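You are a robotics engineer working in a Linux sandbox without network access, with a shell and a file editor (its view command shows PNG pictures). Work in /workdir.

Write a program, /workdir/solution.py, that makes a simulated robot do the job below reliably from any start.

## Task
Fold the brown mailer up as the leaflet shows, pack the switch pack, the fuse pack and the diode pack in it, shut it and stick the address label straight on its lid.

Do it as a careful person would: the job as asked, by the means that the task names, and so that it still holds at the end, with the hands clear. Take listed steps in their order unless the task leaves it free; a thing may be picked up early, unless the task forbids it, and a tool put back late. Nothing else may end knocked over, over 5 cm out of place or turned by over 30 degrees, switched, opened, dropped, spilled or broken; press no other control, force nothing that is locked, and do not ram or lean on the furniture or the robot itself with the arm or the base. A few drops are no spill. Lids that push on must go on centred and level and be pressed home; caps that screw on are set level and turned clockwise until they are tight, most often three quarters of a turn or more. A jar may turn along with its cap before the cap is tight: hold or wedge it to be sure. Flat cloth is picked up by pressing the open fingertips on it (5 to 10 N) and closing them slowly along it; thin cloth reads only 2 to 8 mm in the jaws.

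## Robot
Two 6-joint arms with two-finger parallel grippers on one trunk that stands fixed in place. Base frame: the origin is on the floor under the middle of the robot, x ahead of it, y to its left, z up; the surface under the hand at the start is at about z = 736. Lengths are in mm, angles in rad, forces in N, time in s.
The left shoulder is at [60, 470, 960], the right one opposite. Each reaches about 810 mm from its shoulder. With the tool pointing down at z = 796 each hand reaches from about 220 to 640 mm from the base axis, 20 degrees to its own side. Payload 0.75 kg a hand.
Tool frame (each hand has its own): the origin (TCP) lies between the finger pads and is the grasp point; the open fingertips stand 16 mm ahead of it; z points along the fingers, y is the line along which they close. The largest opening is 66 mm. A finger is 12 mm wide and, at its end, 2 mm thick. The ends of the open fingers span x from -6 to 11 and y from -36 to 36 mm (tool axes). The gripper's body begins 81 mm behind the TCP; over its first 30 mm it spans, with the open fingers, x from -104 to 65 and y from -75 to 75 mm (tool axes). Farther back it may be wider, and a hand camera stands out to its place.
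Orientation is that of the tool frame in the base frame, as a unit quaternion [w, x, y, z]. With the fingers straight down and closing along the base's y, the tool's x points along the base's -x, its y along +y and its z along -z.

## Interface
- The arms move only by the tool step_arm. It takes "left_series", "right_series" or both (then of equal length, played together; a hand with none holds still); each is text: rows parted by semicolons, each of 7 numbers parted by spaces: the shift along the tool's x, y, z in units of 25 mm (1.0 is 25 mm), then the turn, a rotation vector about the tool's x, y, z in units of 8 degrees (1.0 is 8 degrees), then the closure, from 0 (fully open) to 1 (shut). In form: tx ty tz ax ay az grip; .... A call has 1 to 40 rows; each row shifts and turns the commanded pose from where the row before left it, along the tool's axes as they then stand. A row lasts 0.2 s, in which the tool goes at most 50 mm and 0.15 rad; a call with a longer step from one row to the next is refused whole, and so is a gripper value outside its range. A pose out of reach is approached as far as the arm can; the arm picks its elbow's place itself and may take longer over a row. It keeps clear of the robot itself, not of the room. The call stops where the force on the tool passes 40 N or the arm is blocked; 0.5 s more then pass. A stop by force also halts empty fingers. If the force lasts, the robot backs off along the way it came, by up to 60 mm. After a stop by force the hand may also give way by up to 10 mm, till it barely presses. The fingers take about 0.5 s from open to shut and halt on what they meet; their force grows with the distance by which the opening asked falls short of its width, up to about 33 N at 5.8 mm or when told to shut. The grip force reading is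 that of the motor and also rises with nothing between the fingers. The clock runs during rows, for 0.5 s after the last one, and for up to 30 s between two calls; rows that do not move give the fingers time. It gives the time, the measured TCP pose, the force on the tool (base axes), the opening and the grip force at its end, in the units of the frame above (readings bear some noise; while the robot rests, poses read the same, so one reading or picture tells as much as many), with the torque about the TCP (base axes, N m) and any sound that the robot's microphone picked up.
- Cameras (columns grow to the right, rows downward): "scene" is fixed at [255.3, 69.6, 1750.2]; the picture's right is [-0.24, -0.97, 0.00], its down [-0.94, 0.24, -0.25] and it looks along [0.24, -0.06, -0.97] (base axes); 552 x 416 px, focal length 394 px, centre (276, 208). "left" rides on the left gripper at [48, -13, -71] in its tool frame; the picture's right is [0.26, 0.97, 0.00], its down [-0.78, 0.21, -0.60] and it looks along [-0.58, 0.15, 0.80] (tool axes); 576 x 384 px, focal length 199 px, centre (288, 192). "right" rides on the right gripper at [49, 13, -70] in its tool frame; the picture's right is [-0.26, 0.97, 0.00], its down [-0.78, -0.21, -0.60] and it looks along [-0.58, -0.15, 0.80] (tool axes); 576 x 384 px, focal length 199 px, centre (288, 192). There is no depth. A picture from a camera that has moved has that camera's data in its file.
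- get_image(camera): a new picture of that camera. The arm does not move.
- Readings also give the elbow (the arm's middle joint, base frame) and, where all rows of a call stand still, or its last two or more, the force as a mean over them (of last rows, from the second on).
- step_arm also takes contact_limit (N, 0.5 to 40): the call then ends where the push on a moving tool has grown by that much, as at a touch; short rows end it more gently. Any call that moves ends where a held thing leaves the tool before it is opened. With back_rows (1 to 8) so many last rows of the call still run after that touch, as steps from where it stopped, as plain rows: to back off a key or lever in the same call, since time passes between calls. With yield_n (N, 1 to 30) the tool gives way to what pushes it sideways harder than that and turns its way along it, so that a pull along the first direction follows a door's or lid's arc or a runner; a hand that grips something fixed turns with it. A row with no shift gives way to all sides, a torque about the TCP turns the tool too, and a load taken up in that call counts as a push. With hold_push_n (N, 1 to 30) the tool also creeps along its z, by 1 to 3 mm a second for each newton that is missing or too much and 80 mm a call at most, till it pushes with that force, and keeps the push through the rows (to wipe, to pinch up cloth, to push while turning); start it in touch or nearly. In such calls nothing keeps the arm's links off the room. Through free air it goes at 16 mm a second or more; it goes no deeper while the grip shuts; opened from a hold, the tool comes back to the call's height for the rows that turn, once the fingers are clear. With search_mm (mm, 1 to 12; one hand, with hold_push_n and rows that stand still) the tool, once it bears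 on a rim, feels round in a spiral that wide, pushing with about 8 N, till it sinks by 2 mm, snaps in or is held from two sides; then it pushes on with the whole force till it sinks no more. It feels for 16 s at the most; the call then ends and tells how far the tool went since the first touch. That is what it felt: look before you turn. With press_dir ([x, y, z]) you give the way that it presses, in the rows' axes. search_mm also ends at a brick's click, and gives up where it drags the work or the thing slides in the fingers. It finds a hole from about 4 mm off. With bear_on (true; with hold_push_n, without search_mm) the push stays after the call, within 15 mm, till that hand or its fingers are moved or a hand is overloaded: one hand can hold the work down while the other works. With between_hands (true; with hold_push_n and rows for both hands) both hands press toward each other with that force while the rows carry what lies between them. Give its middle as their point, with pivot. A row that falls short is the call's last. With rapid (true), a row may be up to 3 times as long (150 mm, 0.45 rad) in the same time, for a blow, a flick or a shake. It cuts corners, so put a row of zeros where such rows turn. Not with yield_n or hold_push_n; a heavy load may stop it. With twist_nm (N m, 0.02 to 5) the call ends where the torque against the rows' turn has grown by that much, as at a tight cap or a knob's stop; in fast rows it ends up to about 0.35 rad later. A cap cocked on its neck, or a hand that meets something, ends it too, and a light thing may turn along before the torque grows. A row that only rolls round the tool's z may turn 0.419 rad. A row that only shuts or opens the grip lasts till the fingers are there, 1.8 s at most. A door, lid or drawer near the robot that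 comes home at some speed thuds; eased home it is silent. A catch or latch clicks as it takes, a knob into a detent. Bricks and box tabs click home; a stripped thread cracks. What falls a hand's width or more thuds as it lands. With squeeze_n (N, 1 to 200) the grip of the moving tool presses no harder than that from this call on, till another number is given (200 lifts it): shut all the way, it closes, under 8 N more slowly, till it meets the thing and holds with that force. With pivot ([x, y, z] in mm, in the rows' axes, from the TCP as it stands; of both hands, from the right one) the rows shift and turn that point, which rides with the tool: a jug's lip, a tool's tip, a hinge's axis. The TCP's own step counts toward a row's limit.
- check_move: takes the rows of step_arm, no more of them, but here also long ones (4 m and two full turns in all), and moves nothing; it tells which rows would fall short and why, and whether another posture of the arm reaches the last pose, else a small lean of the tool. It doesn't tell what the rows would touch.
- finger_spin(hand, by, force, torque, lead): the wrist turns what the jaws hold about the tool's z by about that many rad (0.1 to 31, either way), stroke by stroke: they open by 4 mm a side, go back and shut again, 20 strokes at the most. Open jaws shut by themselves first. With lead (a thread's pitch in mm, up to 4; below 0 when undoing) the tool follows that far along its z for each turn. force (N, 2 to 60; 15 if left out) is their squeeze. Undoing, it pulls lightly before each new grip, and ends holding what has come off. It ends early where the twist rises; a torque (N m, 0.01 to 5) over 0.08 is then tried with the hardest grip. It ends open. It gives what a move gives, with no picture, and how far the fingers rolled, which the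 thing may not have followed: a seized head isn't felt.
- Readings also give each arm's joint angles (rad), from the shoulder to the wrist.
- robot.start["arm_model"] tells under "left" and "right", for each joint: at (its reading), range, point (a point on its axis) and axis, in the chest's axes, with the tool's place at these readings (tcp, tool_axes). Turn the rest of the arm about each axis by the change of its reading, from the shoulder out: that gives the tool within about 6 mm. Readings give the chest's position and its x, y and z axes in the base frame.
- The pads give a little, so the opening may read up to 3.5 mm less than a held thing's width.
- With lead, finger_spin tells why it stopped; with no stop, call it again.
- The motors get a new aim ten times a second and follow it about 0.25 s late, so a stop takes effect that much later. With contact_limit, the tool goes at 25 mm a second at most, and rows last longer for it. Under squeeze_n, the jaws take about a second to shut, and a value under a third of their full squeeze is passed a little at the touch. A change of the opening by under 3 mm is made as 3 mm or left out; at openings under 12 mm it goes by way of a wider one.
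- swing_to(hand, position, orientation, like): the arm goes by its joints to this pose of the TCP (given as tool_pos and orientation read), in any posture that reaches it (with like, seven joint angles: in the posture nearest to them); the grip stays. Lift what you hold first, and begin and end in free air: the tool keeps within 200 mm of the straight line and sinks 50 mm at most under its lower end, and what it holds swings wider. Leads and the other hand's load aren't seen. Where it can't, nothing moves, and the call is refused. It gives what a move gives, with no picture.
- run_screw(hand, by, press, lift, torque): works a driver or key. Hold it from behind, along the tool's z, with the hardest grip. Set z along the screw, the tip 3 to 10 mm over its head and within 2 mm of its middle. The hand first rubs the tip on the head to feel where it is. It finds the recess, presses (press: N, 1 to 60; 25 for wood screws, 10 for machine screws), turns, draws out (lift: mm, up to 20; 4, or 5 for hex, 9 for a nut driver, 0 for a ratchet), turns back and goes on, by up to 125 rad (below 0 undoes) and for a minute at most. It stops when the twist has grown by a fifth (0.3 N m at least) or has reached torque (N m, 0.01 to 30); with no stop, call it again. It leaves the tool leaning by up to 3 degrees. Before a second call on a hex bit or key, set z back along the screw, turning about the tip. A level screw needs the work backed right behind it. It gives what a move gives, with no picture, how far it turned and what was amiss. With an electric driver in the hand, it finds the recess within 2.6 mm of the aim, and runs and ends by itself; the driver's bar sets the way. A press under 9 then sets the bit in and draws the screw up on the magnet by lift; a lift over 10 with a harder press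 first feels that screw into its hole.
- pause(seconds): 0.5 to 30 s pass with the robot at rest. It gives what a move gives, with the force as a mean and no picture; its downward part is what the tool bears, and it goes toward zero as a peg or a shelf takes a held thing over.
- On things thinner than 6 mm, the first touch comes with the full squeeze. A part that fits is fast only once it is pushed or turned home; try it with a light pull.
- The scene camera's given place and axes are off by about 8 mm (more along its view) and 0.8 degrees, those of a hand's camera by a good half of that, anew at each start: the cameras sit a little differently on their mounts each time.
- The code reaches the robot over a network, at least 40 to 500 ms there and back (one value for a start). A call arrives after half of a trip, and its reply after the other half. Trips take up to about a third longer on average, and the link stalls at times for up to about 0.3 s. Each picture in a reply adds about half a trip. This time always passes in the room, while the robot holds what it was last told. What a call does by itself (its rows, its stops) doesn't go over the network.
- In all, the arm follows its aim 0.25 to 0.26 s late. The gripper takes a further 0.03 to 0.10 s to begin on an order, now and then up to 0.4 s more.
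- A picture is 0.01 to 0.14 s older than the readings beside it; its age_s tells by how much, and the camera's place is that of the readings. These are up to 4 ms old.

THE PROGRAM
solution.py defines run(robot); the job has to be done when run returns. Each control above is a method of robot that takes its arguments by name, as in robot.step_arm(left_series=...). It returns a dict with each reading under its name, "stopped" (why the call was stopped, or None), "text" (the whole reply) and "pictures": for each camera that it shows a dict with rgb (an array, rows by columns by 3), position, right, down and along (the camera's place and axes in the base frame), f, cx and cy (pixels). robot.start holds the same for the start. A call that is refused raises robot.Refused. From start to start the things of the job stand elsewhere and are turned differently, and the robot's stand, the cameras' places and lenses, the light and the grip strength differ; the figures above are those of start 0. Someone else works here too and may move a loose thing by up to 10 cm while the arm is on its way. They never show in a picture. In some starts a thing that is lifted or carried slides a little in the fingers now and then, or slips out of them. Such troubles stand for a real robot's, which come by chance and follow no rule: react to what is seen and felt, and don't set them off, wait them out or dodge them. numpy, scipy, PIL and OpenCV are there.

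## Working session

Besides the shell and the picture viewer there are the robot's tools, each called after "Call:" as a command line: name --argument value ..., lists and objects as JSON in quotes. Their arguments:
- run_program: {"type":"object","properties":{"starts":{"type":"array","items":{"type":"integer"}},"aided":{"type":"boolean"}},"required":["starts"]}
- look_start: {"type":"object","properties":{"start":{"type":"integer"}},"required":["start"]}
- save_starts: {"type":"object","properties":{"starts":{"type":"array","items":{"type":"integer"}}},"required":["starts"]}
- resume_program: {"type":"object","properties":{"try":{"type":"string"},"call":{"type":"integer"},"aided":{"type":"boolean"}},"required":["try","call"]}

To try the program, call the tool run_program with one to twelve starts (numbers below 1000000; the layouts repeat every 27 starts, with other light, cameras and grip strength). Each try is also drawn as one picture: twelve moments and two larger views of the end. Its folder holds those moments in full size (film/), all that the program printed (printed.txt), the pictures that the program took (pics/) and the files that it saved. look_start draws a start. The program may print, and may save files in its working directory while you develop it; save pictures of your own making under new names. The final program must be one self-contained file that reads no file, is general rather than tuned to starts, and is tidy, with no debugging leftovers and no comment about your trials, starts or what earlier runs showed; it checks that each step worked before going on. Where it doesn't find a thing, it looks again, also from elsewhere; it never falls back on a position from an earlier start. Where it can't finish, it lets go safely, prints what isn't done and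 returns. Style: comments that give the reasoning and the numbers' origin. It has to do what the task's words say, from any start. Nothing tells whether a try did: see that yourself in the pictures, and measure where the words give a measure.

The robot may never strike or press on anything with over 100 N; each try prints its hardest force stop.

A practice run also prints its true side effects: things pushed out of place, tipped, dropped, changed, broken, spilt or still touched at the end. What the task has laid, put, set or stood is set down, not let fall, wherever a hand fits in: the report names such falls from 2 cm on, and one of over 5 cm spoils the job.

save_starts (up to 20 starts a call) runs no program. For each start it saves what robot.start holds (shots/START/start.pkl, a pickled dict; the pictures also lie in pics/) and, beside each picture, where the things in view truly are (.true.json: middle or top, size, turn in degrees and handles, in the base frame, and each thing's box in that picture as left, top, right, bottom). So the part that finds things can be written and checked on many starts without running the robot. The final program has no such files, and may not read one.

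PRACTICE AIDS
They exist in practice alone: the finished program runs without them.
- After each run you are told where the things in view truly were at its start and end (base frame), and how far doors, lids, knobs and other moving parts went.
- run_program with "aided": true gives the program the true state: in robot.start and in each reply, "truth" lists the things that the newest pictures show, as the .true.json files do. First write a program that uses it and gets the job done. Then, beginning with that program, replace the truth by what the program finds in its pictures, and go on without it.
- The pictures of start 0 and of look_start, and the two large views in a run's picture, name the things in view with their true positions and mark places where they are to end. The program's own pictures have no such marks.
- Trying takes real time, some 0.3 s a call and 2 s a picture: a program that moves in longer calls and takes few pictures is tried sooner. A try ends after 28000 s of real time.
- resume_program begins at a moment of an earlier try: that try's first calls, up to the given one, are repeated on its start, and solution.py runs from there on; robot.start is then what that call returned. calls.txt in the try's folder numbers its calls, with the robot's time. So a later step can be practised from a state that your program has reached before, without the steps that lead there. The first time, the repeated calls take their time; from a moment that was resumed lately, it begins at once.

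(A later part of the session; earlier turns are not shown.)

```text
truly, at the end (base frame, mm): address label middle [411.0, 137.0, 802.0], turned -47.0 degrees; thumb screw middle [417.0, -625.0, 796.0], turned -95.0 degrees; thumb screw middle [405.0, -766.0, 796.0], turned -95.0 degrees; case cover middle [423.0, -728.0, 797.0], turned -95.0 degrees; torch body middle [423.0, -728.0, 774.0], turned -95.0 degrees; grip clip middle [474.0, -696.0, 781.0], turned -95.0 degrees; brown mailer left wall top middle [340.0, 207.0, 802.0], turned to 85.8 degrees (shut 90.0, open 0.0); brown mailer left outer wall middle [338.0, 210.0, 771.0], turned to 89.6 degrees (shut 90.0, open 0.0); brown mailer left lid wing middle [347.0, 202.0, 777.0], turned to 91.1 degrees (shut 90.0, open 0.0); brown mailer back wall middle [432.0, 185.0, 771.0], turned to 91.2 degrees (shut 90.0, open 0.0); brown mailer lid middle [396.0, 150.0, 800.0], turned to 91.5 degrees (shut 90.0, open 0.0); scrap tray middle [268.0, -911.0, 750.0], turned -95.0 degrees; brown mailer tuck flap middle [360.0, 115.0, 769.0], turned to 88.1 degrees (shut 90.0, open 0.0); brown mailer front wall middle [358.0, 113.0, 770.0], turned to 89.2 degrees (shut 90.0, open 0.0); dead battery middle [467.0, -934.0, 752.0], turned -89.0 degrees
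truly, parts that move: brown mailer left inner wall turns from 90 (shut) to 0 (open) degrees: -0 at the start, -0 to 97 on the way, 93.5 at the end; brown mailer left wall top turns from 90 (shut) to 0 (open) degrees: -0 at the start, -0 to 139.4 on the way, 85.8 at the end; brown mailer left outer wall turns from 90 (shut) to 0 (open) degrees: -0 at the start, -0 to 90.4 on the way, 89.6 at the end; brown mailer left front ear turns from 90 (shut) to 0 (open) degrees: -0 at the start, -2.3 to 142.1 on the way, 89.4 at the end; brown mailer left back ear turns from 90 (shut) to 0 (open) degrees: 0 at the start, -1.1 to 141.8 on the way, 89.5 at the end; brown mailer front wall turns from 90 (shut) to 0 (open) degrees: 0 at the start, 0 to 136.3 on the way, 89.2 at the end; brown mailer right front ear turns from 90 (shut) to 0 (open) degrees: -0 at the start, -2.3 to 125.9 on the way, 89.5 at the end; brown mailer left lid wing turns from 90 (shut) to 0 (open) degrees: 0 at the start, -4.5 to 161.7 on the way, 91.1 at the end
The mailer is packed, shut and labelled.
The label is 0 degrees off straight.

start 224: the program ran to its end; ended at 1429 s after 679 calls; force stops 2, the hardest at 40 N; side effects: none; picture: runs/164_start224/film.png
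truly, at the start (base frame, mm): brown mailer middle [460.0, -242.0, 745.0], turned 3.0 degrees; switch pack middle [305.0, 65.0, 752.0], turned 39.0 degrees; brown mailer inside top [460.0, -238.0, 747.0], turned 3.0 degrees; fuse pack middle [399.0, 77.0, 752.0], turned 27.0 degrees; diode pack middle [413.0, 158.0, 752.0], turned 112.0 degrees; address label middle [541.0, 6.0, 819.0], turned -60.0 degrees; brown mailer left back ear middle [353.0, -167.0, 745.0], turned to 0.0 degrees (shut 90.0, open 0.0); brown mailer left lid wing middle [356.0, -84.0, 745.0], turned to 0.0 degrees (shut 90.0, open 0.0); brown mailer left wall top middle [311.0, -251.0, 745.0], turned to -0.0 degrees (shut 90.0, open 0.0); brown mailer left outer wall middle [346.0, -249.0, 745.0], turned to -0.0 degrees (shut 90.0, open 0.0); brown mailer left inner wall middle [277.0, -253.0, 745.0], turned to -0.0 degrees (shut 90.0, open 0.0); brown mailer back wall middle [456.0, -159.0, 745.0], turned to -0.0 degrees (shut 90.0, open 0.0); brown mailer lid middle [451.0, -78.0, 745.0], turned to -0.0 degrees (shut 90.0, open 0.0); brown mailer left front ear middle [363.0, -330.0, 745.0], turned to -0.0 degrees (shut 90.0, open 0.0); brown mailer tuck flap middle [446.0, -1.0, 745.0], turned to -0.0 degrees (shut 90.0, open 0.0); brown mailer front wall middle [465.0, -325.0, 745.0], turned to 0.0 degrees (shut 90.0, open 0.0)
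truly, at the end (base frame, mm): address label middle [345.0, -196.0, 808.0], turned -147.0 degrees; thumb screw middle [493.0, -678.0, 802.0], turned -89.0 degrees; case cover middle [510.0, -779.0, 803.0], turned -89.0 degrees; thumb screw middle [496.0, -820.0, 802.0], turned -89.0 degrees; torch body middle [510.0, -779.0, 781.0], turned -89.0 degrees; grip clip middle [556.0, -742.0, 787.0], turned -89.0 degrees
truly, parts that move: brown mailer left back ear turns from 90 (shut) to 0 (open) degrees: 0 at the start, -0.9 to 142.1 on the way, 89.4 at the end; brown mailer left lid wing turns from 90 (shut) to 0 (open) degrees: 0 at the start, -2.9 to 158.6 on the way, 89.8 at the end; brown mailer left wall top turns from 90 (shut) to 0 (open) degrees: -0 at the start, -0.1 to 147.4 on the way, 94.8 at the end; brown mailer left outer wall turns from 90 (shut) to 0 (open) degrees: -0 at the start, -0 to 90.4 on the way, 89.6 at the end; brown mailer left inner wall turns from 90 (shut) to 0 (open) degrees: -0 at the start, -0 to 95 on the way, 84.5 at the end; brown mailer back wall turns from 90 (shut) to 0 (open) degrees: -0 at the start, -0 to 139.3 on the way, 91.2 at the end; brown mailer lid turns from 90 (shut) to 0 (open) degrees: -0 at the start, -1.8 to 91.5 on the way, 91.5 at the end; brown mailer left front ear turns from 90 (shut) to 0 (open) degrees: -0 at the start, -2.3 to 119.1 on the way, 89.4 at the end
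While trying to fold the right back ear: a move was cut short (stopped in row 7 (left hand): the force on the tool passed i).
While trying to fold the right back ear: a move was cut short (stopped in row 7 (left hand): the force on the tool passed i).
The mailer is packed, shut and labelled.
The label is 0 degrees off straight.
```

```bash
cd /workdir && ls runs/164_start224 runs/164_start224/film && ls runs/164_start224/pics | wc -l && grep -n -i "stopped\|passed" runs/164_start224/calls.txt | head; cat runs/164_start224/printed.txt
```

```text
runs/164_start224:
calls.txt
film
film.png
pics
printed.txt
solution.py

runs/164_start224/film:
00_0s.png
01_239s.png
02_547s.png
03_727s.png
04_839s.png
05_974s.png
06_1132s.png
07_1199s.png
08_1253s.png
09_1291s.png
10_1389s.png
11_1429s.png
490
While trying to fold the right back ear: a move was cut short (stopped in row 7 (left hand): the force on the tool passed i).
While trying to fold the right back ear: a move was cut short (stopped in row 7 (left hand): the force on the tool passed i).
The mailer is packed, shut and labelled.
The label is 0 degrees off straight.
```

View /workdir/runs/164_start224/film.png

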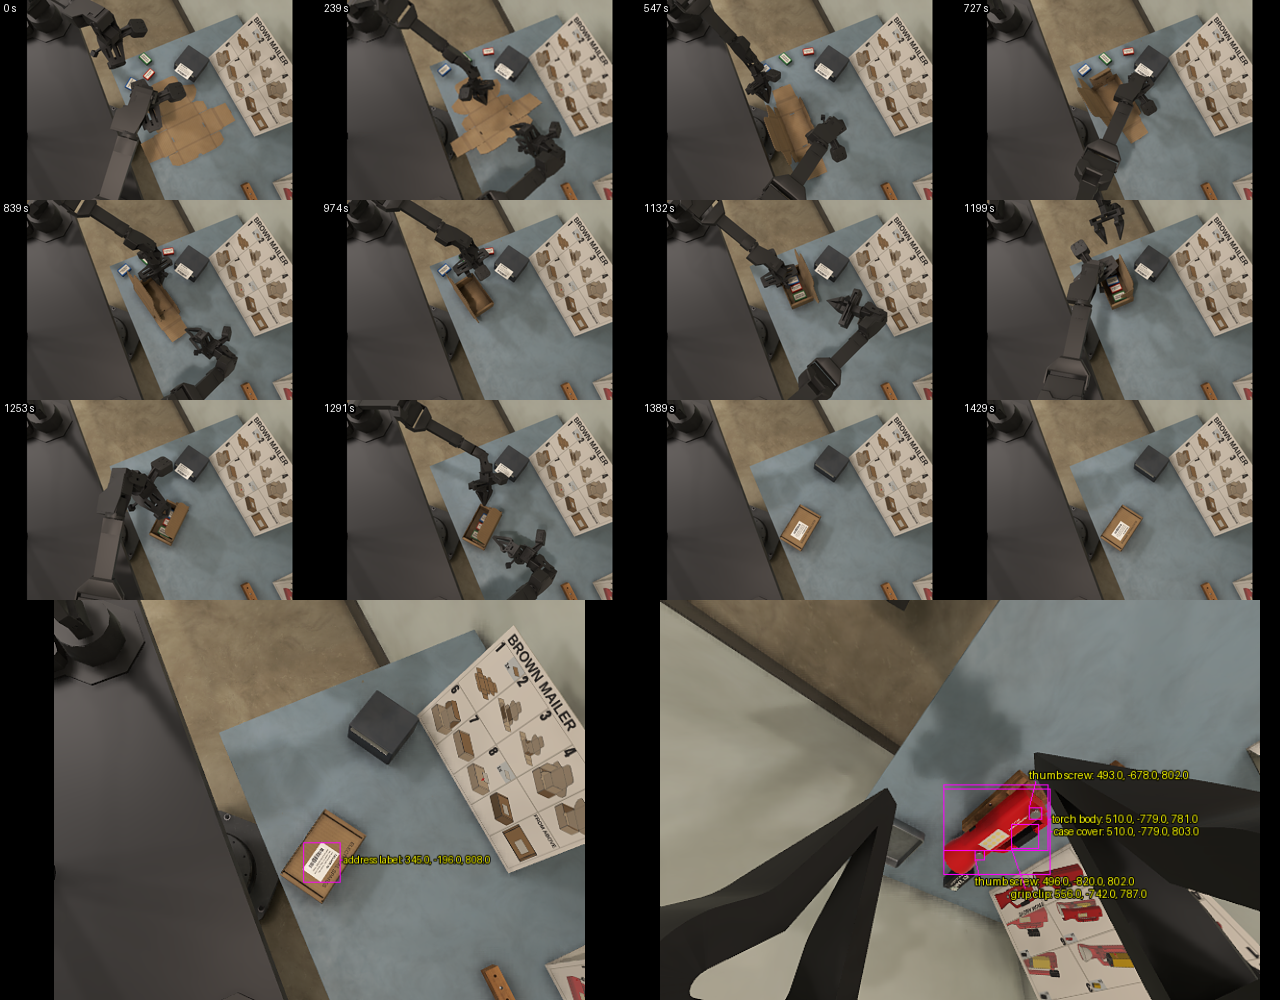

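```bash
cd /workdir && head -5 runs/164_start224/calls.txt | cut -c1-220; awk '{print}' runs/164_start224/calls.txt | cut -c1-160 | sed -n '225,330p'; ls
```

```text
1 0.8 s swing_to
2 1.7 s swing_to
3 6.2 s step_arm
4 6.2 s get_image
5 13.3 s step_arm
225 501.6 s step_arm
226 501.7 s get_image
227 501.8 s get_image
228 502.0 s get_image
229 503.9 s step_arm
230 504.9 s step_arm
231 506.3 s step_arm
232 507.3 s step_arm
233 508.4 s step_arm
234 510.0 s step_arm
235 511.0 s step_arm
236 513.0 s step_arm
237 513.1 s get_image
238 513.3 s get_image
239 513.5 s get_image
240 516.2 s step_arm
241 516.3 s get_image
242 516.4 s get_image
243 516.6 s get_image
244 519.2 s step_arm
245 519.3 s get_image
246 519.5 s get_image
247 519.7 s get_image
248 526.8 s step_arm
249 526.9 s get_image
250 527.1 s get_image
251 528.8 s step_arm
252 530.6 s step_arm
253 536.2 s step_arm
254 539.1 s step_arm
255 539.2 s get_image
256 539.4 s get_image
257 546.8 s step_arm
258 546.9 s get_image
259 547.1 s get_image
260 547.2 s get_image
261 549.0 s step_arm
262 550.9 s step_arm
263 553.1 s step_arm
264 554.1 s step_arm
265 554.2 s get_image
266 554.4 s get_image
267 556.1 s step_arm
268 557.9 s step_arm
269 559.0 s step_arm
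270 560.0 s step_arm
271 561.1 s step_arm
272 562.5 s step_arm
273 571.2 s step_arm
274 578.7 s step_arm
275 581.5 s step_arm
276 583.6 s step_arm
277 585.3 s step_arm
278 585.4 s get_image
279 585.6 s get_image
280 585.7 s get_image
281 590.5 s step_arm
282 590.5 s get_image
283 590.7 s get_image
284 590.9 s get_image
285 592.7 s step_arm
286 594.5 s step_arm
287 596.6 s step_arm
288 597.6 s step_arm
289 597.7 s get_image
290 597.9 s get_image
291 600.2 s step_arm
292 601.5 s step_arm
293 602.5 s step_arm
294 604.3 s step_arm
295 605.8 s step_arm
296 608.0 s step_arm
297 615.3 s step_arm
298 618.1 s step_arm
299 620.2 s step_arm
300 622.1 s step_arm
301 622.2 s get_image
302 622.4 s get_image
303 622.5 s get_image
304 629.4 s step_arm
305 629.5 s get_image
306 629.6 s get_image
307 629.8 s get_image
308 631.6 s step_arm
309 633.5 s step_arm
310 635.7 s step_arm
311 636.7 s step_arm
312 636.8 s get_image
313 637.0 s get_image
314 638.8 s step_arm
315 640.8 s step_arm
316 642.1 s step_arm
317 650.8 s step_arm
318 653.0 s step_arm
319 655.8 s step_arm
320 657.7 s step_arm
321 659.4 s step_arm
322 659.5 s get_image
323 659.7 s get_image
324 659.9 s get_image
325 666.4 s step_arm
326 666.5 s get_image
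327 666.7 s get_image
328 666.9 s get_image
329 668.8 s step_arm
330 670.6 s step_arm
all.sh
build.py
dev
go.sh
j.sh
k.sh
l.sh
lg.sh
lib.py
mock
mock_old
pics
runs
shots
solution.py
src
src_ctx6
start0
tru.py
v
w.sh
```

```bash
cd /workdir && cat > /tmp/ends164.py <<'E'
import glob, numpy as np
from PIL import Image, ImageDraw
tiles=[]
for s in range(213,225):
    f=sorted(glob.glob(f'runs/164_start{s}/film/*.png'))[-1]
    im=Image.open(f).convert('RGB')
    w,h=im.size
    im=im.crop((int(w*.28),int(h*.08),int(w*.88),int(h*.92))).resize((400,420),Image.LANCZOS)
    ImageDraw.Draw(im).text((5,5),str(s),fill=(255,255,0))
    tiles.append(im)
out=Image.new('RGB',(1600,1260))
for i,t in enumerate(tiles): out.paste(t,((i%4)*400,(i//4)*420))
out.save('v/ends164.png')
E
python3 /tmp/ends164.py
```

```text
(no output)
```

View /workdir/v/ends164.png

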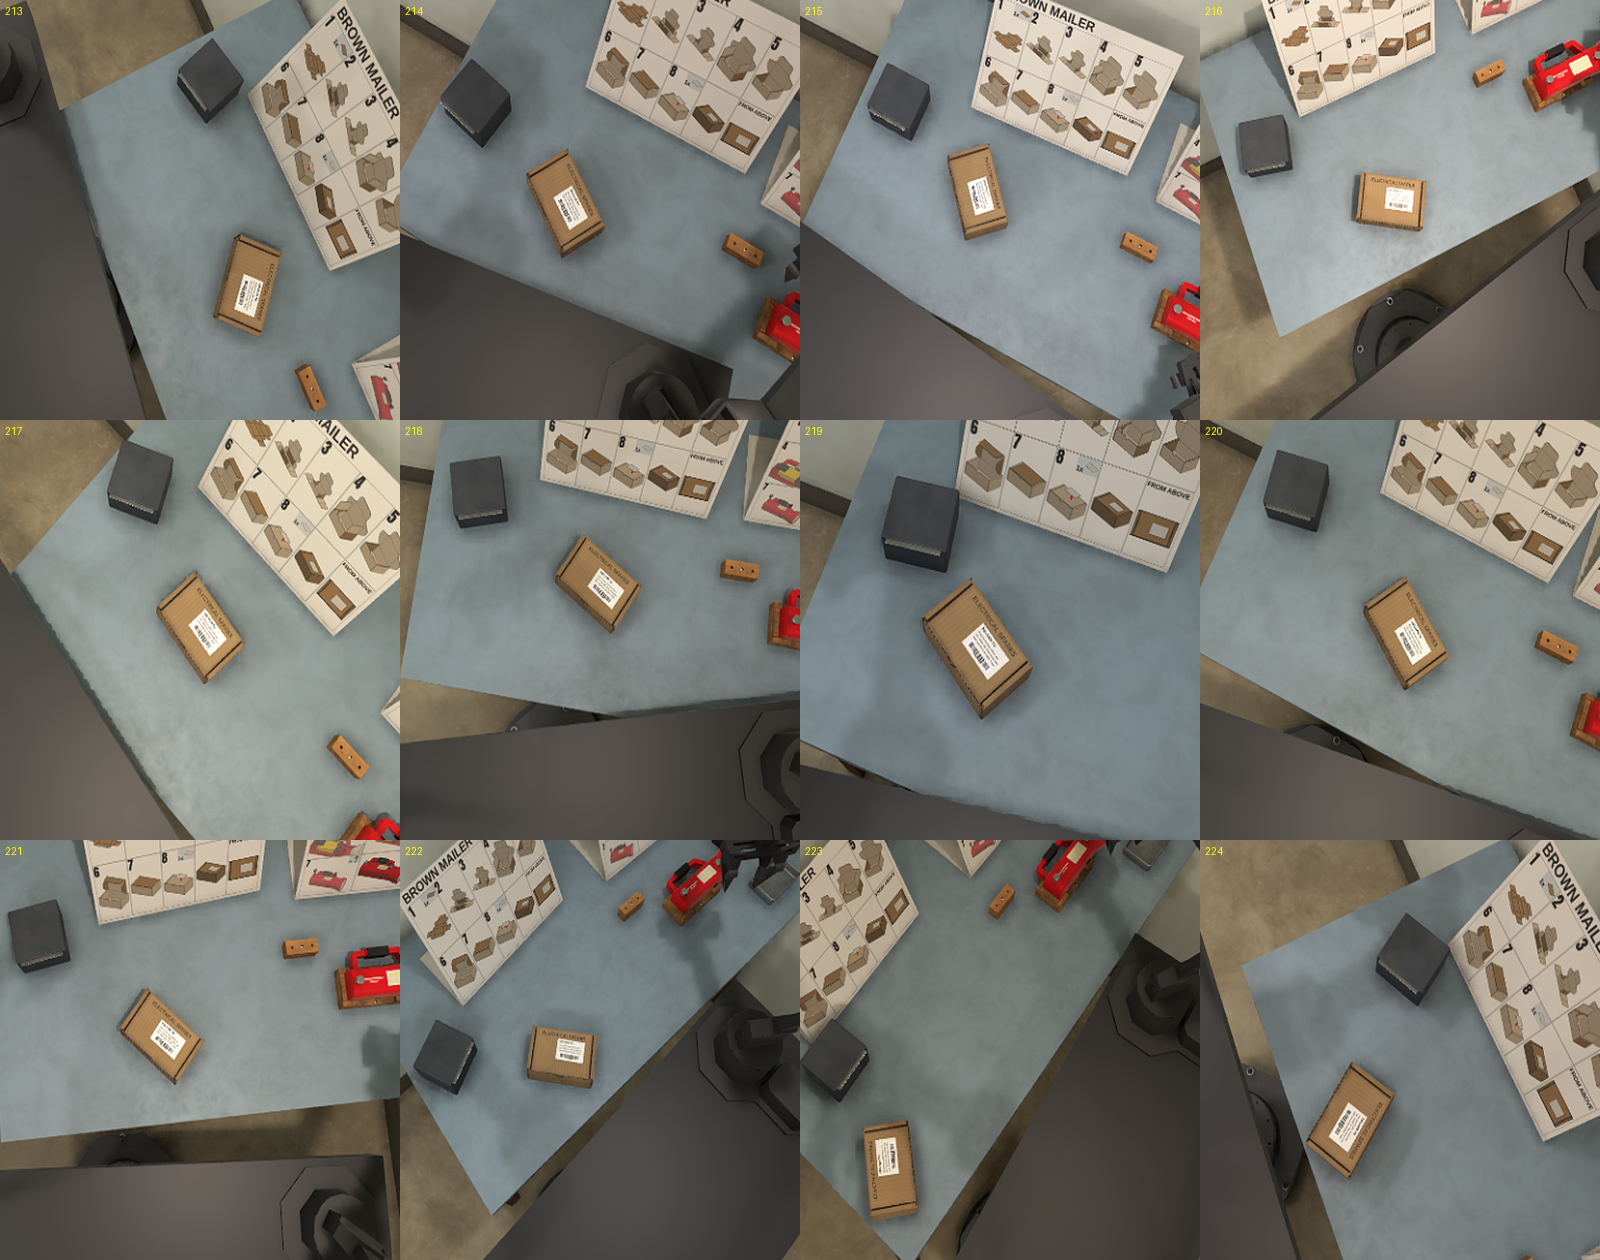

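```bash
cd /workdir; grep -n -i "LABEL_AT\|LABEL_SPOT\|leaflet" solution.py | head -20; sed -n '330,440p' runs/164_start224/calls.txt | awk '{printf "%s:%s:%s ", $1,$2,substr($4,1,4)}'; echo; ls runs/164_start224/pics | sed -n '225,300p' | tr '\n' ' '; for s in $(seq 213 224); do ls runs/164_start$s/film | tr '\n' ' '; echo; done
```

```text
1093:        # The table goes on behind the leaflets and to the right of the picture.
1106:        # Small things are as low as the wooden block, large ones as the torch; the leaflets stand at the back.
1109:                       'leaflets': (self.distances(self.large(things & (depth > 400))), self.table_z + 270),
1146:        # The leaflets lean back by 25 degrees; two thirds of that are counted on.
1149:            (distances, top), cells = self.layers[name], slanted if name == 'leaflets' else plumb
1164:            tight.append((35 - self.clearance(raised, ('plate', 'label', 'leaflets'))) / 30)
2415:# Where the leaflet has the label, on the outside of the lid.
330:670.6:step 331:672.7:step 332:673.7:step 333:673.8:get_ 334:674.0:get_ 335:676.5:step 336:677.7:step 337:679.1:step 338:680.1:step 339:682.4:step 340:684.6:step 341:688.3:step 342:691.1:step 343:694.0:step 344:696.1:step 345:696.2:get_ 346:696.3:get_ 347:696.5:get_ 348:714.2:step 349:714.3:get_ 350:714.4:get_ 351:716.2:step 352:718.0:step 353:724.5:step 354:727.3:step 355:727.4:get_ 356:727.6:get_ 357:737.3:step 358:737.4:get_ 359:737.5:get_ 360:737.7:get_ 361:739.5:step 362:741.4:step 363:744.6:step 364:745.6:step 365:745.7:get_ 366:745.9:get_ 367:747.6:step 368:749.1:step 369:750.1:step 370:752.3:step 371:761.0:step 372:766.9:step 373:769.7:step 374:771.6:step 375:773.7:step 376:773.8:get_ 377:774.0:get_ 378:774.2:get_ 379:789.0:step 380:790.6:step 381:790.7:get_ 382:790.9:get_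 383:791.1:get_ 384:792.9:step 385:794.7:step 386:796.8:step 387:797.8:step 388:797.9:get_ 389:798.0:get_ 390:799.8:step 391:801.8:step 392:803.3:step 393:812.0:step 394:819.4:step 395:822.2:step 396:824.9:step 397:827.0:step 398:827.1:get_ 399:827.3:get_ 400:827.5:get_ 401:832.2:step 402:832.3:get_ 403:832.4:get_ 404:832.6:get_ 405:834.4:step 406:836.3:step 407:838.3:step 408:839.3:step 409:839.4:get_ 410:839.6:get_ 411:842.0:step 412:843.2:step 413:845.0:step 414:846.5:step 415:848.7:step 416:856.4:step 417:859.2:step 418:861.9:step 419:863.7:step 420:863.8:get_ 421:864.0:get_ 422:864.1:get_ 423:872.8:step 424:872.9:get_ 425:873.1:get_ 426:873.3:get_ 427:875.2:step 428:877.0:step 429:878.0:step 430:879.0:step 431:881.1:step 432:882.1:step 433:882.2:get_ 434:882.4:get_ 435:884.2:step 436:886.2:step 437:887.2:step 438:888.5:step 439:897.2:step 440:899.4:step 
318_scene.json 318_scene.png 319_left.json 319_left.png 330_scene.json 330_scene.png 331_right.json 331_right.png 332_left.json 332_left.png 334_scene.json 334_scene.png 335_left.json 335_left.png 336_right.json 336_right.png 341_scene.json 341_scene.png 342_left.json 342_left.png 351_scene.json 351_scene.png 352_right.json 352_right.png 353_left.json 353_left.png 355_scene.json 355_scene.png 356_left.json 356_left.png 357_right.json 357_right.png 362_scene.json 362_scene.png 363_left.json 363_left.png 374_scene.json 374_scene.png 375_right.json 375_right.png 376_left.json 376_left.png 378_scene.json 378_scene.png 379_right.json 379_right.png 384_scene.json 384_scene.png 385_right.json 385_right.png 387_scene.json 387_scene.png 388_left.json 388_left.png 389_right.json 389_right.png 394_scene.json 394_scene.png 395_left.json 395_left.png 405_scene.json 405_scene.png 406_right.json 406_right.png 407_left.json 407_left.png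 410_scene.json 410_scene.png 411_right.json 411_right.png 412_left.json 412_left.png 417_scene.json 417_scene.png 418_right.json 418_right.png 00_0s.png 01_321s.png 02_430s.png 03_652s.png 04_820s.png 05_952s.png 06_1054s.png 07_1133s.png 08_1232s.png 09_1321s.png 10_1329s.png 11_1364s.png 
00_0s.png 01_383s.png 02_767s.png 03_964s.png 04_1083s.png 05_1218s.png 06_1411s.png 07_1468s.png 08_1534s.png 09_1574s.png 10_1667s.png 11_1706s.png 
00_0s.png 01_166s.png 02_469s.png 03_638s.png 04_792s.png 05_884s.png 06_1058s.png 07_1143s.png 08_1194s.png 09_1267s.png 10_1308s.png 11_1342s.png 
00_0s.png 01_230s.png 02_518s.png 03_683s.png 04_817s.png 05_1003s.png 06_1118s.png 07_1199s.png 08_1259s.png 09_1331s.png 10_1431s.png 11_1433s.png 
00_0s.png 01_305s.png 02_517s.png 03_725s.png 04_899s.png 05_1065s.png 06_1131s.png 07_1210s.png 08_1274s.png 09_1333s.png 10_1340s.png 11_1375s.png 
00_0s.png 01_214s.png 02_383s.png 03_599s.png 04_757s.png 05_839s.png 06_1022s.png 07_1098s.png 08_1155s.png 09_1218s.png 10_1254s.png 11_1296s.png 
00_0s.png 01_359s.png 02_663s.png 03_841s.png 04_1025s.png 05_1154s.png 06_1240s.png 07_1328s.png 08_1404s.png 09_1462s.png 10_1503s.png 11_1542s.png 
00_0s.png 01_176s.png 02_393s.png 03_611s.png 04_742s.png 05_880s.png 06_1033s.png 07_1089s.png 08_1156s.png 09_1235s.png 10_1295s.png 11_1337s.png 
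00_0s.png 01_298s.png 02_650s.png 03_837s.png 04_982s.png 05_1148s.png 06_1230s.png 07_1339s.png 08_1375s.png 09_1447s.png 10_1488s.png 11_1525s.png 
00_0s.png 01_316s.png 02_643s.png 03_904s.png 04_1008s.png 05_1178s.png 06_1324s.png 07_1395s.png 08_1471s.png 09_1503s.png 10_1571s.png 11_1614s.png 
00_0s.png 01_215s.png 02_429s.png 03_635s.png 04_767s.png 05_888s.png 06_1050s.png 07_1101s.png 08_1154s.png 09_1220s.png 10_1293s.png 11_1330s.png 
00_0s.png 01_239s.png 02_547s.png 03_727s.png 04_839s.png 05_974s.png 06_1132s.png 07_1199s.png 08_1253s.png 09_1291s.png 10_1389s.png 11_1429s.png 
```

```bash
cd /workdir && cat > /tmp/in164.py <<'E'
import glob, numpy as np
from PIL import Image, ImageDraw
tiles=[]
for s in range(213,225):
    fs=sorted(glob.glob(f'runs/164_start{s}/film/*.png'))
    for k in (6,7,8):
        im=Image.open(fs[k]).convert('RGB')
        w,h=im.size
        im=im.crop((int(w*.30),int(h*.2),int(w*.80),int(h*.9))).resize((266,280),Image.LANCZOS)
        ImageDraw.Draw(im).text((5,5),f'{s} {fs[k].split("/")[-1]}',fill=(255,255,0))
        tiles.append(im)
out=Image.new('RGB',(266*6,280*6))
for i,t in enumerate(tiles): out.paste(t,((i%6)*266,(i//6)*280))
out.save('v/in164.png')
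E
python3 /tmp/in164.py
```

```text
(no output)
```

View /workdir/v/in164.png

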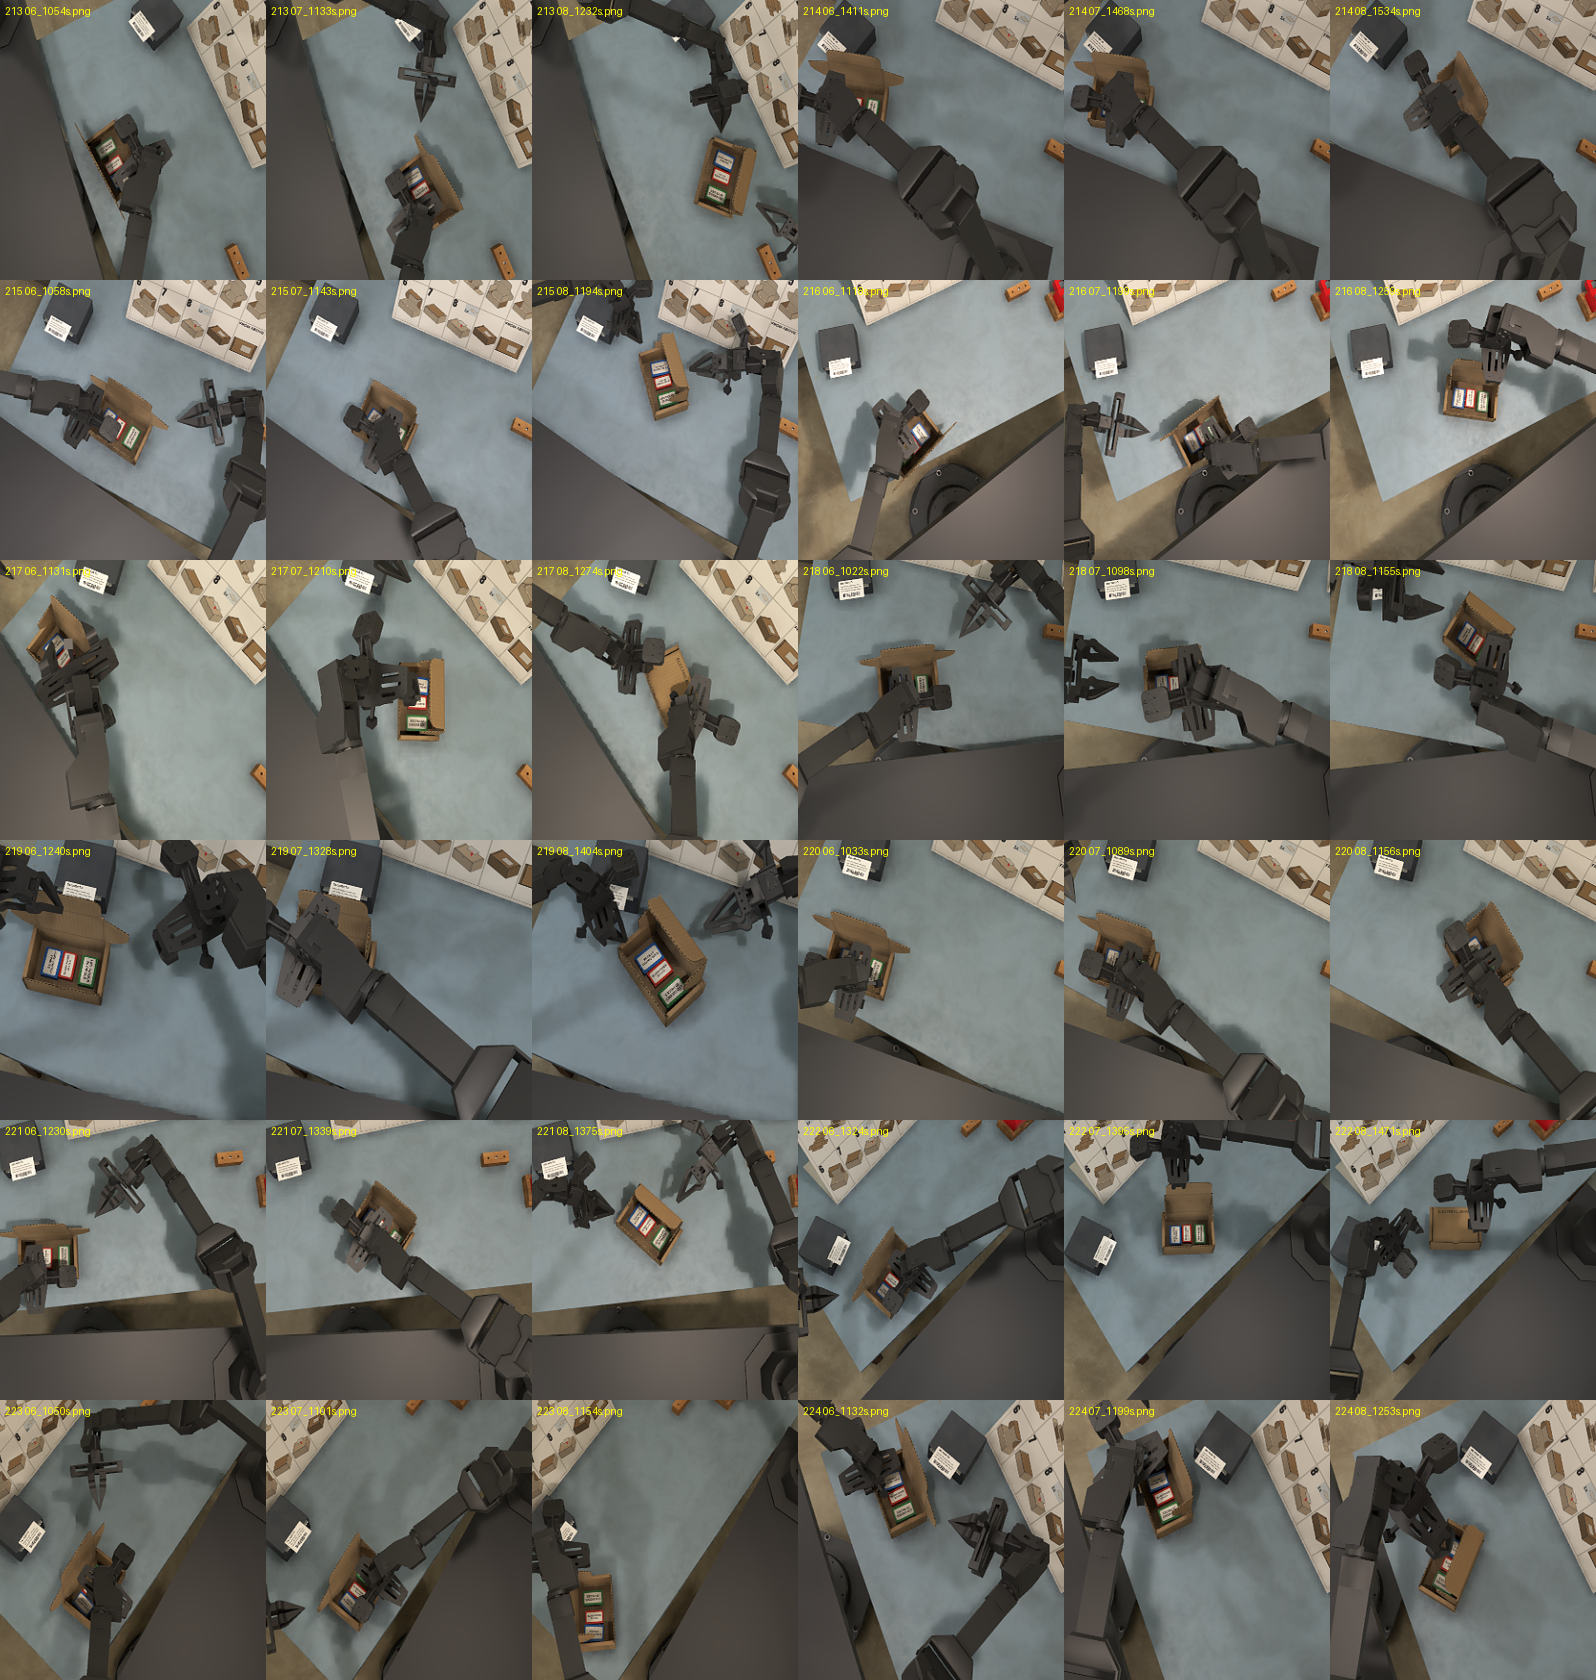

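```bash
cd /workdir && cat runs/164_start224/pics/330_scene.json | head -c 400; echo; ls runs/164_start224/pics | grep png | sed -n '50,130p' | tr '\n' ' '; sed -n '130,226p' runs/164_start224/calls.txt | awk '{printf "%s:%s:%s ", $1,$2,substr($4,1,4)}'; echo; grep -n "ear" solution.py | grep -v -i "near\|clear\|bear\|appear\|learn\|search\|linear\|hear\|early\|earlier" | head -40
```

```text
{"position": [305.4, -307.5, 1751.0], "right": [0.9227, -0.3854, 0.0], "down": [-0.373, -0.8931, -0.2514], "along": [0.0969, 0.232, -0.9679], "f": 472.9, "cx": 276.0, "cy": 208.0, "age_s": 0.022}
142_left.png 144_scene.png 145_right.png 156_scene.png 157_left.png 158_right.png 160_scene.png 161_right.png 168_scene.png 169_right.png 171_scene.png 172_left.png 177_scene.png 178_left.png 180_scene.png 181_right.png 182_left.png 188_scene.png 189_right.png 204_scene.png 205_left.png 206_right.png 208_scene.png 209_left.png 210_right.png 224_scene.png 227_scene.png 228_left.png 229_right.png 231_scene.png 232_left.png 233_right.png 247_scene.png 250_scene.png 251_left.png 252_right.png 254_scene.png 255_left.png 256_right.png 265_scene.png 266_left.png 267_right.png 269_scene.png 270_left.png 271_right.png 273_scene.png 274_left.png 275_right.png 277_scene.png 278_right.png 283_scene.png 284_right.png 286_scene.png 287_left.png 288_right.png 293_scene.png 294_left.png 307_scene.png 308_right.png 309_left.png 311_scene.png 312_left.png 313_right.png 318_scene.png 319_left.png 330_scene.png 331_right.png 332_left.png 334_scene.png 335_left.png 336_right.png 341_scene.png 342_left.png 351_scene.png 352_right.png 353_left.png 355_scene.png 356_left.png 357_right.png 362_scene.png 363_left.png 130:288.9:step 131:289.0:get_ 132:289.2:get_ 133:289.4:get_ 134:298.0:step 135:298.1:get_ 136:298.3:get_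 137:300.0:step 138:301.8:step 139:310.5:step 140:313.3:step 141:316.6:step 142:316.7:get_ 143:316.8:get_ 144:324.7:step 145:324.8:get_ 146:325.0:get_ 147:326.7:step 148:328.5:step 149:332.8:step 150:335.2:step 151:335.3:get_ 152:335.5:get_ 153:343.9:step 154:343.9:get_ 155:344.1:get_ 156:344.3:get_ 157:346.1:step 158:347.5:step 159:348.6:step 160:350.2:step 161:351.2:step 162:351.3:get_ 163:351.5:get_ 164:353.2:step 165:355.1:step 166:356.1:step 167:357.1:step 168:358.9:step 169:360.0:step 170:368.7:step 171:377.4:step 172:386.0:step 173:389.2:step 174:391.4:step 175:393.7:step 176:396.1:step 177:396.2:get_ 178:396.3:get_ 179:396.5:get_ 180:409.4:step 181:409.5:get_ 182:409.7:get_ 183:409.9:get_ 184:411.7:step 185:412.8:step 186:414.3:step 187:415.3:step 188:417.0:step 189:418.0:step 190:420.1:step 191:421.0:swin 192:421.8:swin 193:423.9:step 194:425.9:step 195:433.0:step 196:433.1:get_ 197:438.2:step 198:442.9:step 199:443.1:get_ 200:443.2:get_ 201:443.4:get_ 202:456.0:step 203:456.1:get_ 204:456.2:get_ 205:456.4:get_ 206:458.2:step 207:459.2:step 208:460.6:step 209:461.7:step 210:462.7:step 211:464.3:step 212:465.4:step 213:467.5:step 214:468.3:swin 215:469.2:swin 216:471.2:step 217:473.3:step 218:479.6:step 219:479.7:get_ 220:484.9:step 221:489.2:step 222:489.3:get_ 223:489.5:get_ 224:489.7:get_ 225:501.6:step 226:501.7:get_ 
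150:def ears_of(side):
151:    return [f'{side} {end} ear' for end in ENDS]
156:    return [*side_panels(side), *ears_of(side), 'back wall', 'front wall']
186:            add(f'{side} {end} ear', f'{end} wall', (80, 83), (1, 0),
314:# Six joints: waist, shoulder, elbow, forearm roll, wrist pitch, tool roll.  At
353:    forearm = (turn(Z, np.degrees(waist)) @ turn(Y, np.degrees(lift + elbow)))[..., :3, :3]
354:    m = np.swapaxes(forearm, -1, -2) @ tool[..., :3, :3]
361:    the side of the big camera, which would meet the forearm."""
417:# The weights of upper arm, forearm and hand: the joint that carries each, its place along the link, and N.
916:    backward = ('ear', 'wing') if mailer.angles['back wall'] > 60 else ()
1403:    sandwich = [*names, *(n for n in NAMES if n.endswith('ear'))]
1534:            grips.append((side_panels(side) + ears_of(side), 49, (-25, -12, 12, 25), 4.8))
1582:    # The arms were calibrated with the forearm rolled by up to 1.6 rad, and an arm that is
1659:             if shape.corners(name)[:, 2].max() < 6 and name.endswith(('ear', 'wing', 'er wall'))]
1667:        dear = towing > 3
1668:        towing[dear] = np.minimum(towing[dear], least_costs(room, arm, stroke.thinned(count), stations[dear]))
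2290:def fold_back_ear(shape, side):
2291:    """The wing stands over this ear, so the hand comes from the side and soon ducks in front of the wing.
2293:    name, sx = f'{side} back ear', SIDES[side]
2300:def fold_front_ear(shape, side):
2301:    """This ear is open from above, so the flank of the fingers can push its top edge round."""
2302:    name = f'{side} front ear'
2305:    return Task([sweeping(upright, name, ways, name, EAR_CREASE, 6, 84, [name, f'{side} back ear'], heel=16),
2315:    It is broken while the front ear still sticks out and keeps the outer wall flat."""
2334:    """The ears fit under a side's top only while the walls are upright, and the back wall sinks under the lid's weight.
2408:TRAY = Mailer().bent({name: 90 for name in NAMES if 'wall' in name or 'ear' in name})
2872:    ears = {name: 30 for name in NAMES if name.endswith('ear')}
2876:               past({'front wall': 65, **ears}))
2878:    yield Step('fold the back wall', fold_back_wall, {'back wall': 80, 'lid': 0}, past({'back wall': 68, **ears}))
2881:        back, front = (f'{side} {end} ear' for end in ENDS)
2882:        yield Step(f'fold the {back}', partial(fold_back_ear, side=side), {back: 85}, past({back: 68, outer: 22}))
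2885:        yield Step(f'fold the {front}', partial(fold_front_ear, side=side), {front: 88}, past({front: 68, outer: 22}))
```

```bash
cd /workdir && cat > /tmp/fs.py <<'E'
from PIL import Image, ImageDraw
d='runs/164_start224/pics/'
names=['265_scene','269_scene','270_left','273_scene','274_left','275_right','277_scene','283_scene','286_scene','287_left','293_scene','307_scene']
out=Image.new('RGB',(552*3,416*4))
for i,n in enumerate(names):
    im=Image.open(d+n+'.png').convert('RGB').resize((552,416))
    ImageDraw.Draw(im).text((5,5),n,fill=(255,255,0))
    out.paste(im,((i%3)*552,(i//3)*416))
out.save('v/fs224.png')
E
python3 /tmp/fs.py; sed -n 2285,2300p solution.py; grep -n "cut short" solution.py
```

```text
EAR_CREASE = 146


def fold_back_ear(shape, side):
    """The wing stands over this ear, so the hand comes from the side and soon ducks in front of the wing.
    It pushes low down, where it hardly bends the wall."""
    name, sx = f'{side} back ear', SIDES[side]
    ways = all_ways([(118 * sx, 69, 0)], 90 - sx * np.array([60, 70, 80, 90]), (35, 40, 45, 50, 56), ALL_ROUND,
                    follows=(15, 25, 35, 45))
    return Task([sweeping(shape, name, ways, name, EAR_CREASE, 10, 82, [name], haste=2.7, variants=[{'back wall': 92}]),
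                 holding_front(shape, side)])


def fold_front_ear(shape, side):
614:                    raise Setback(f"a move was cut short ({str(reply['stopped'] or 'out of reach')[:60]})")
```

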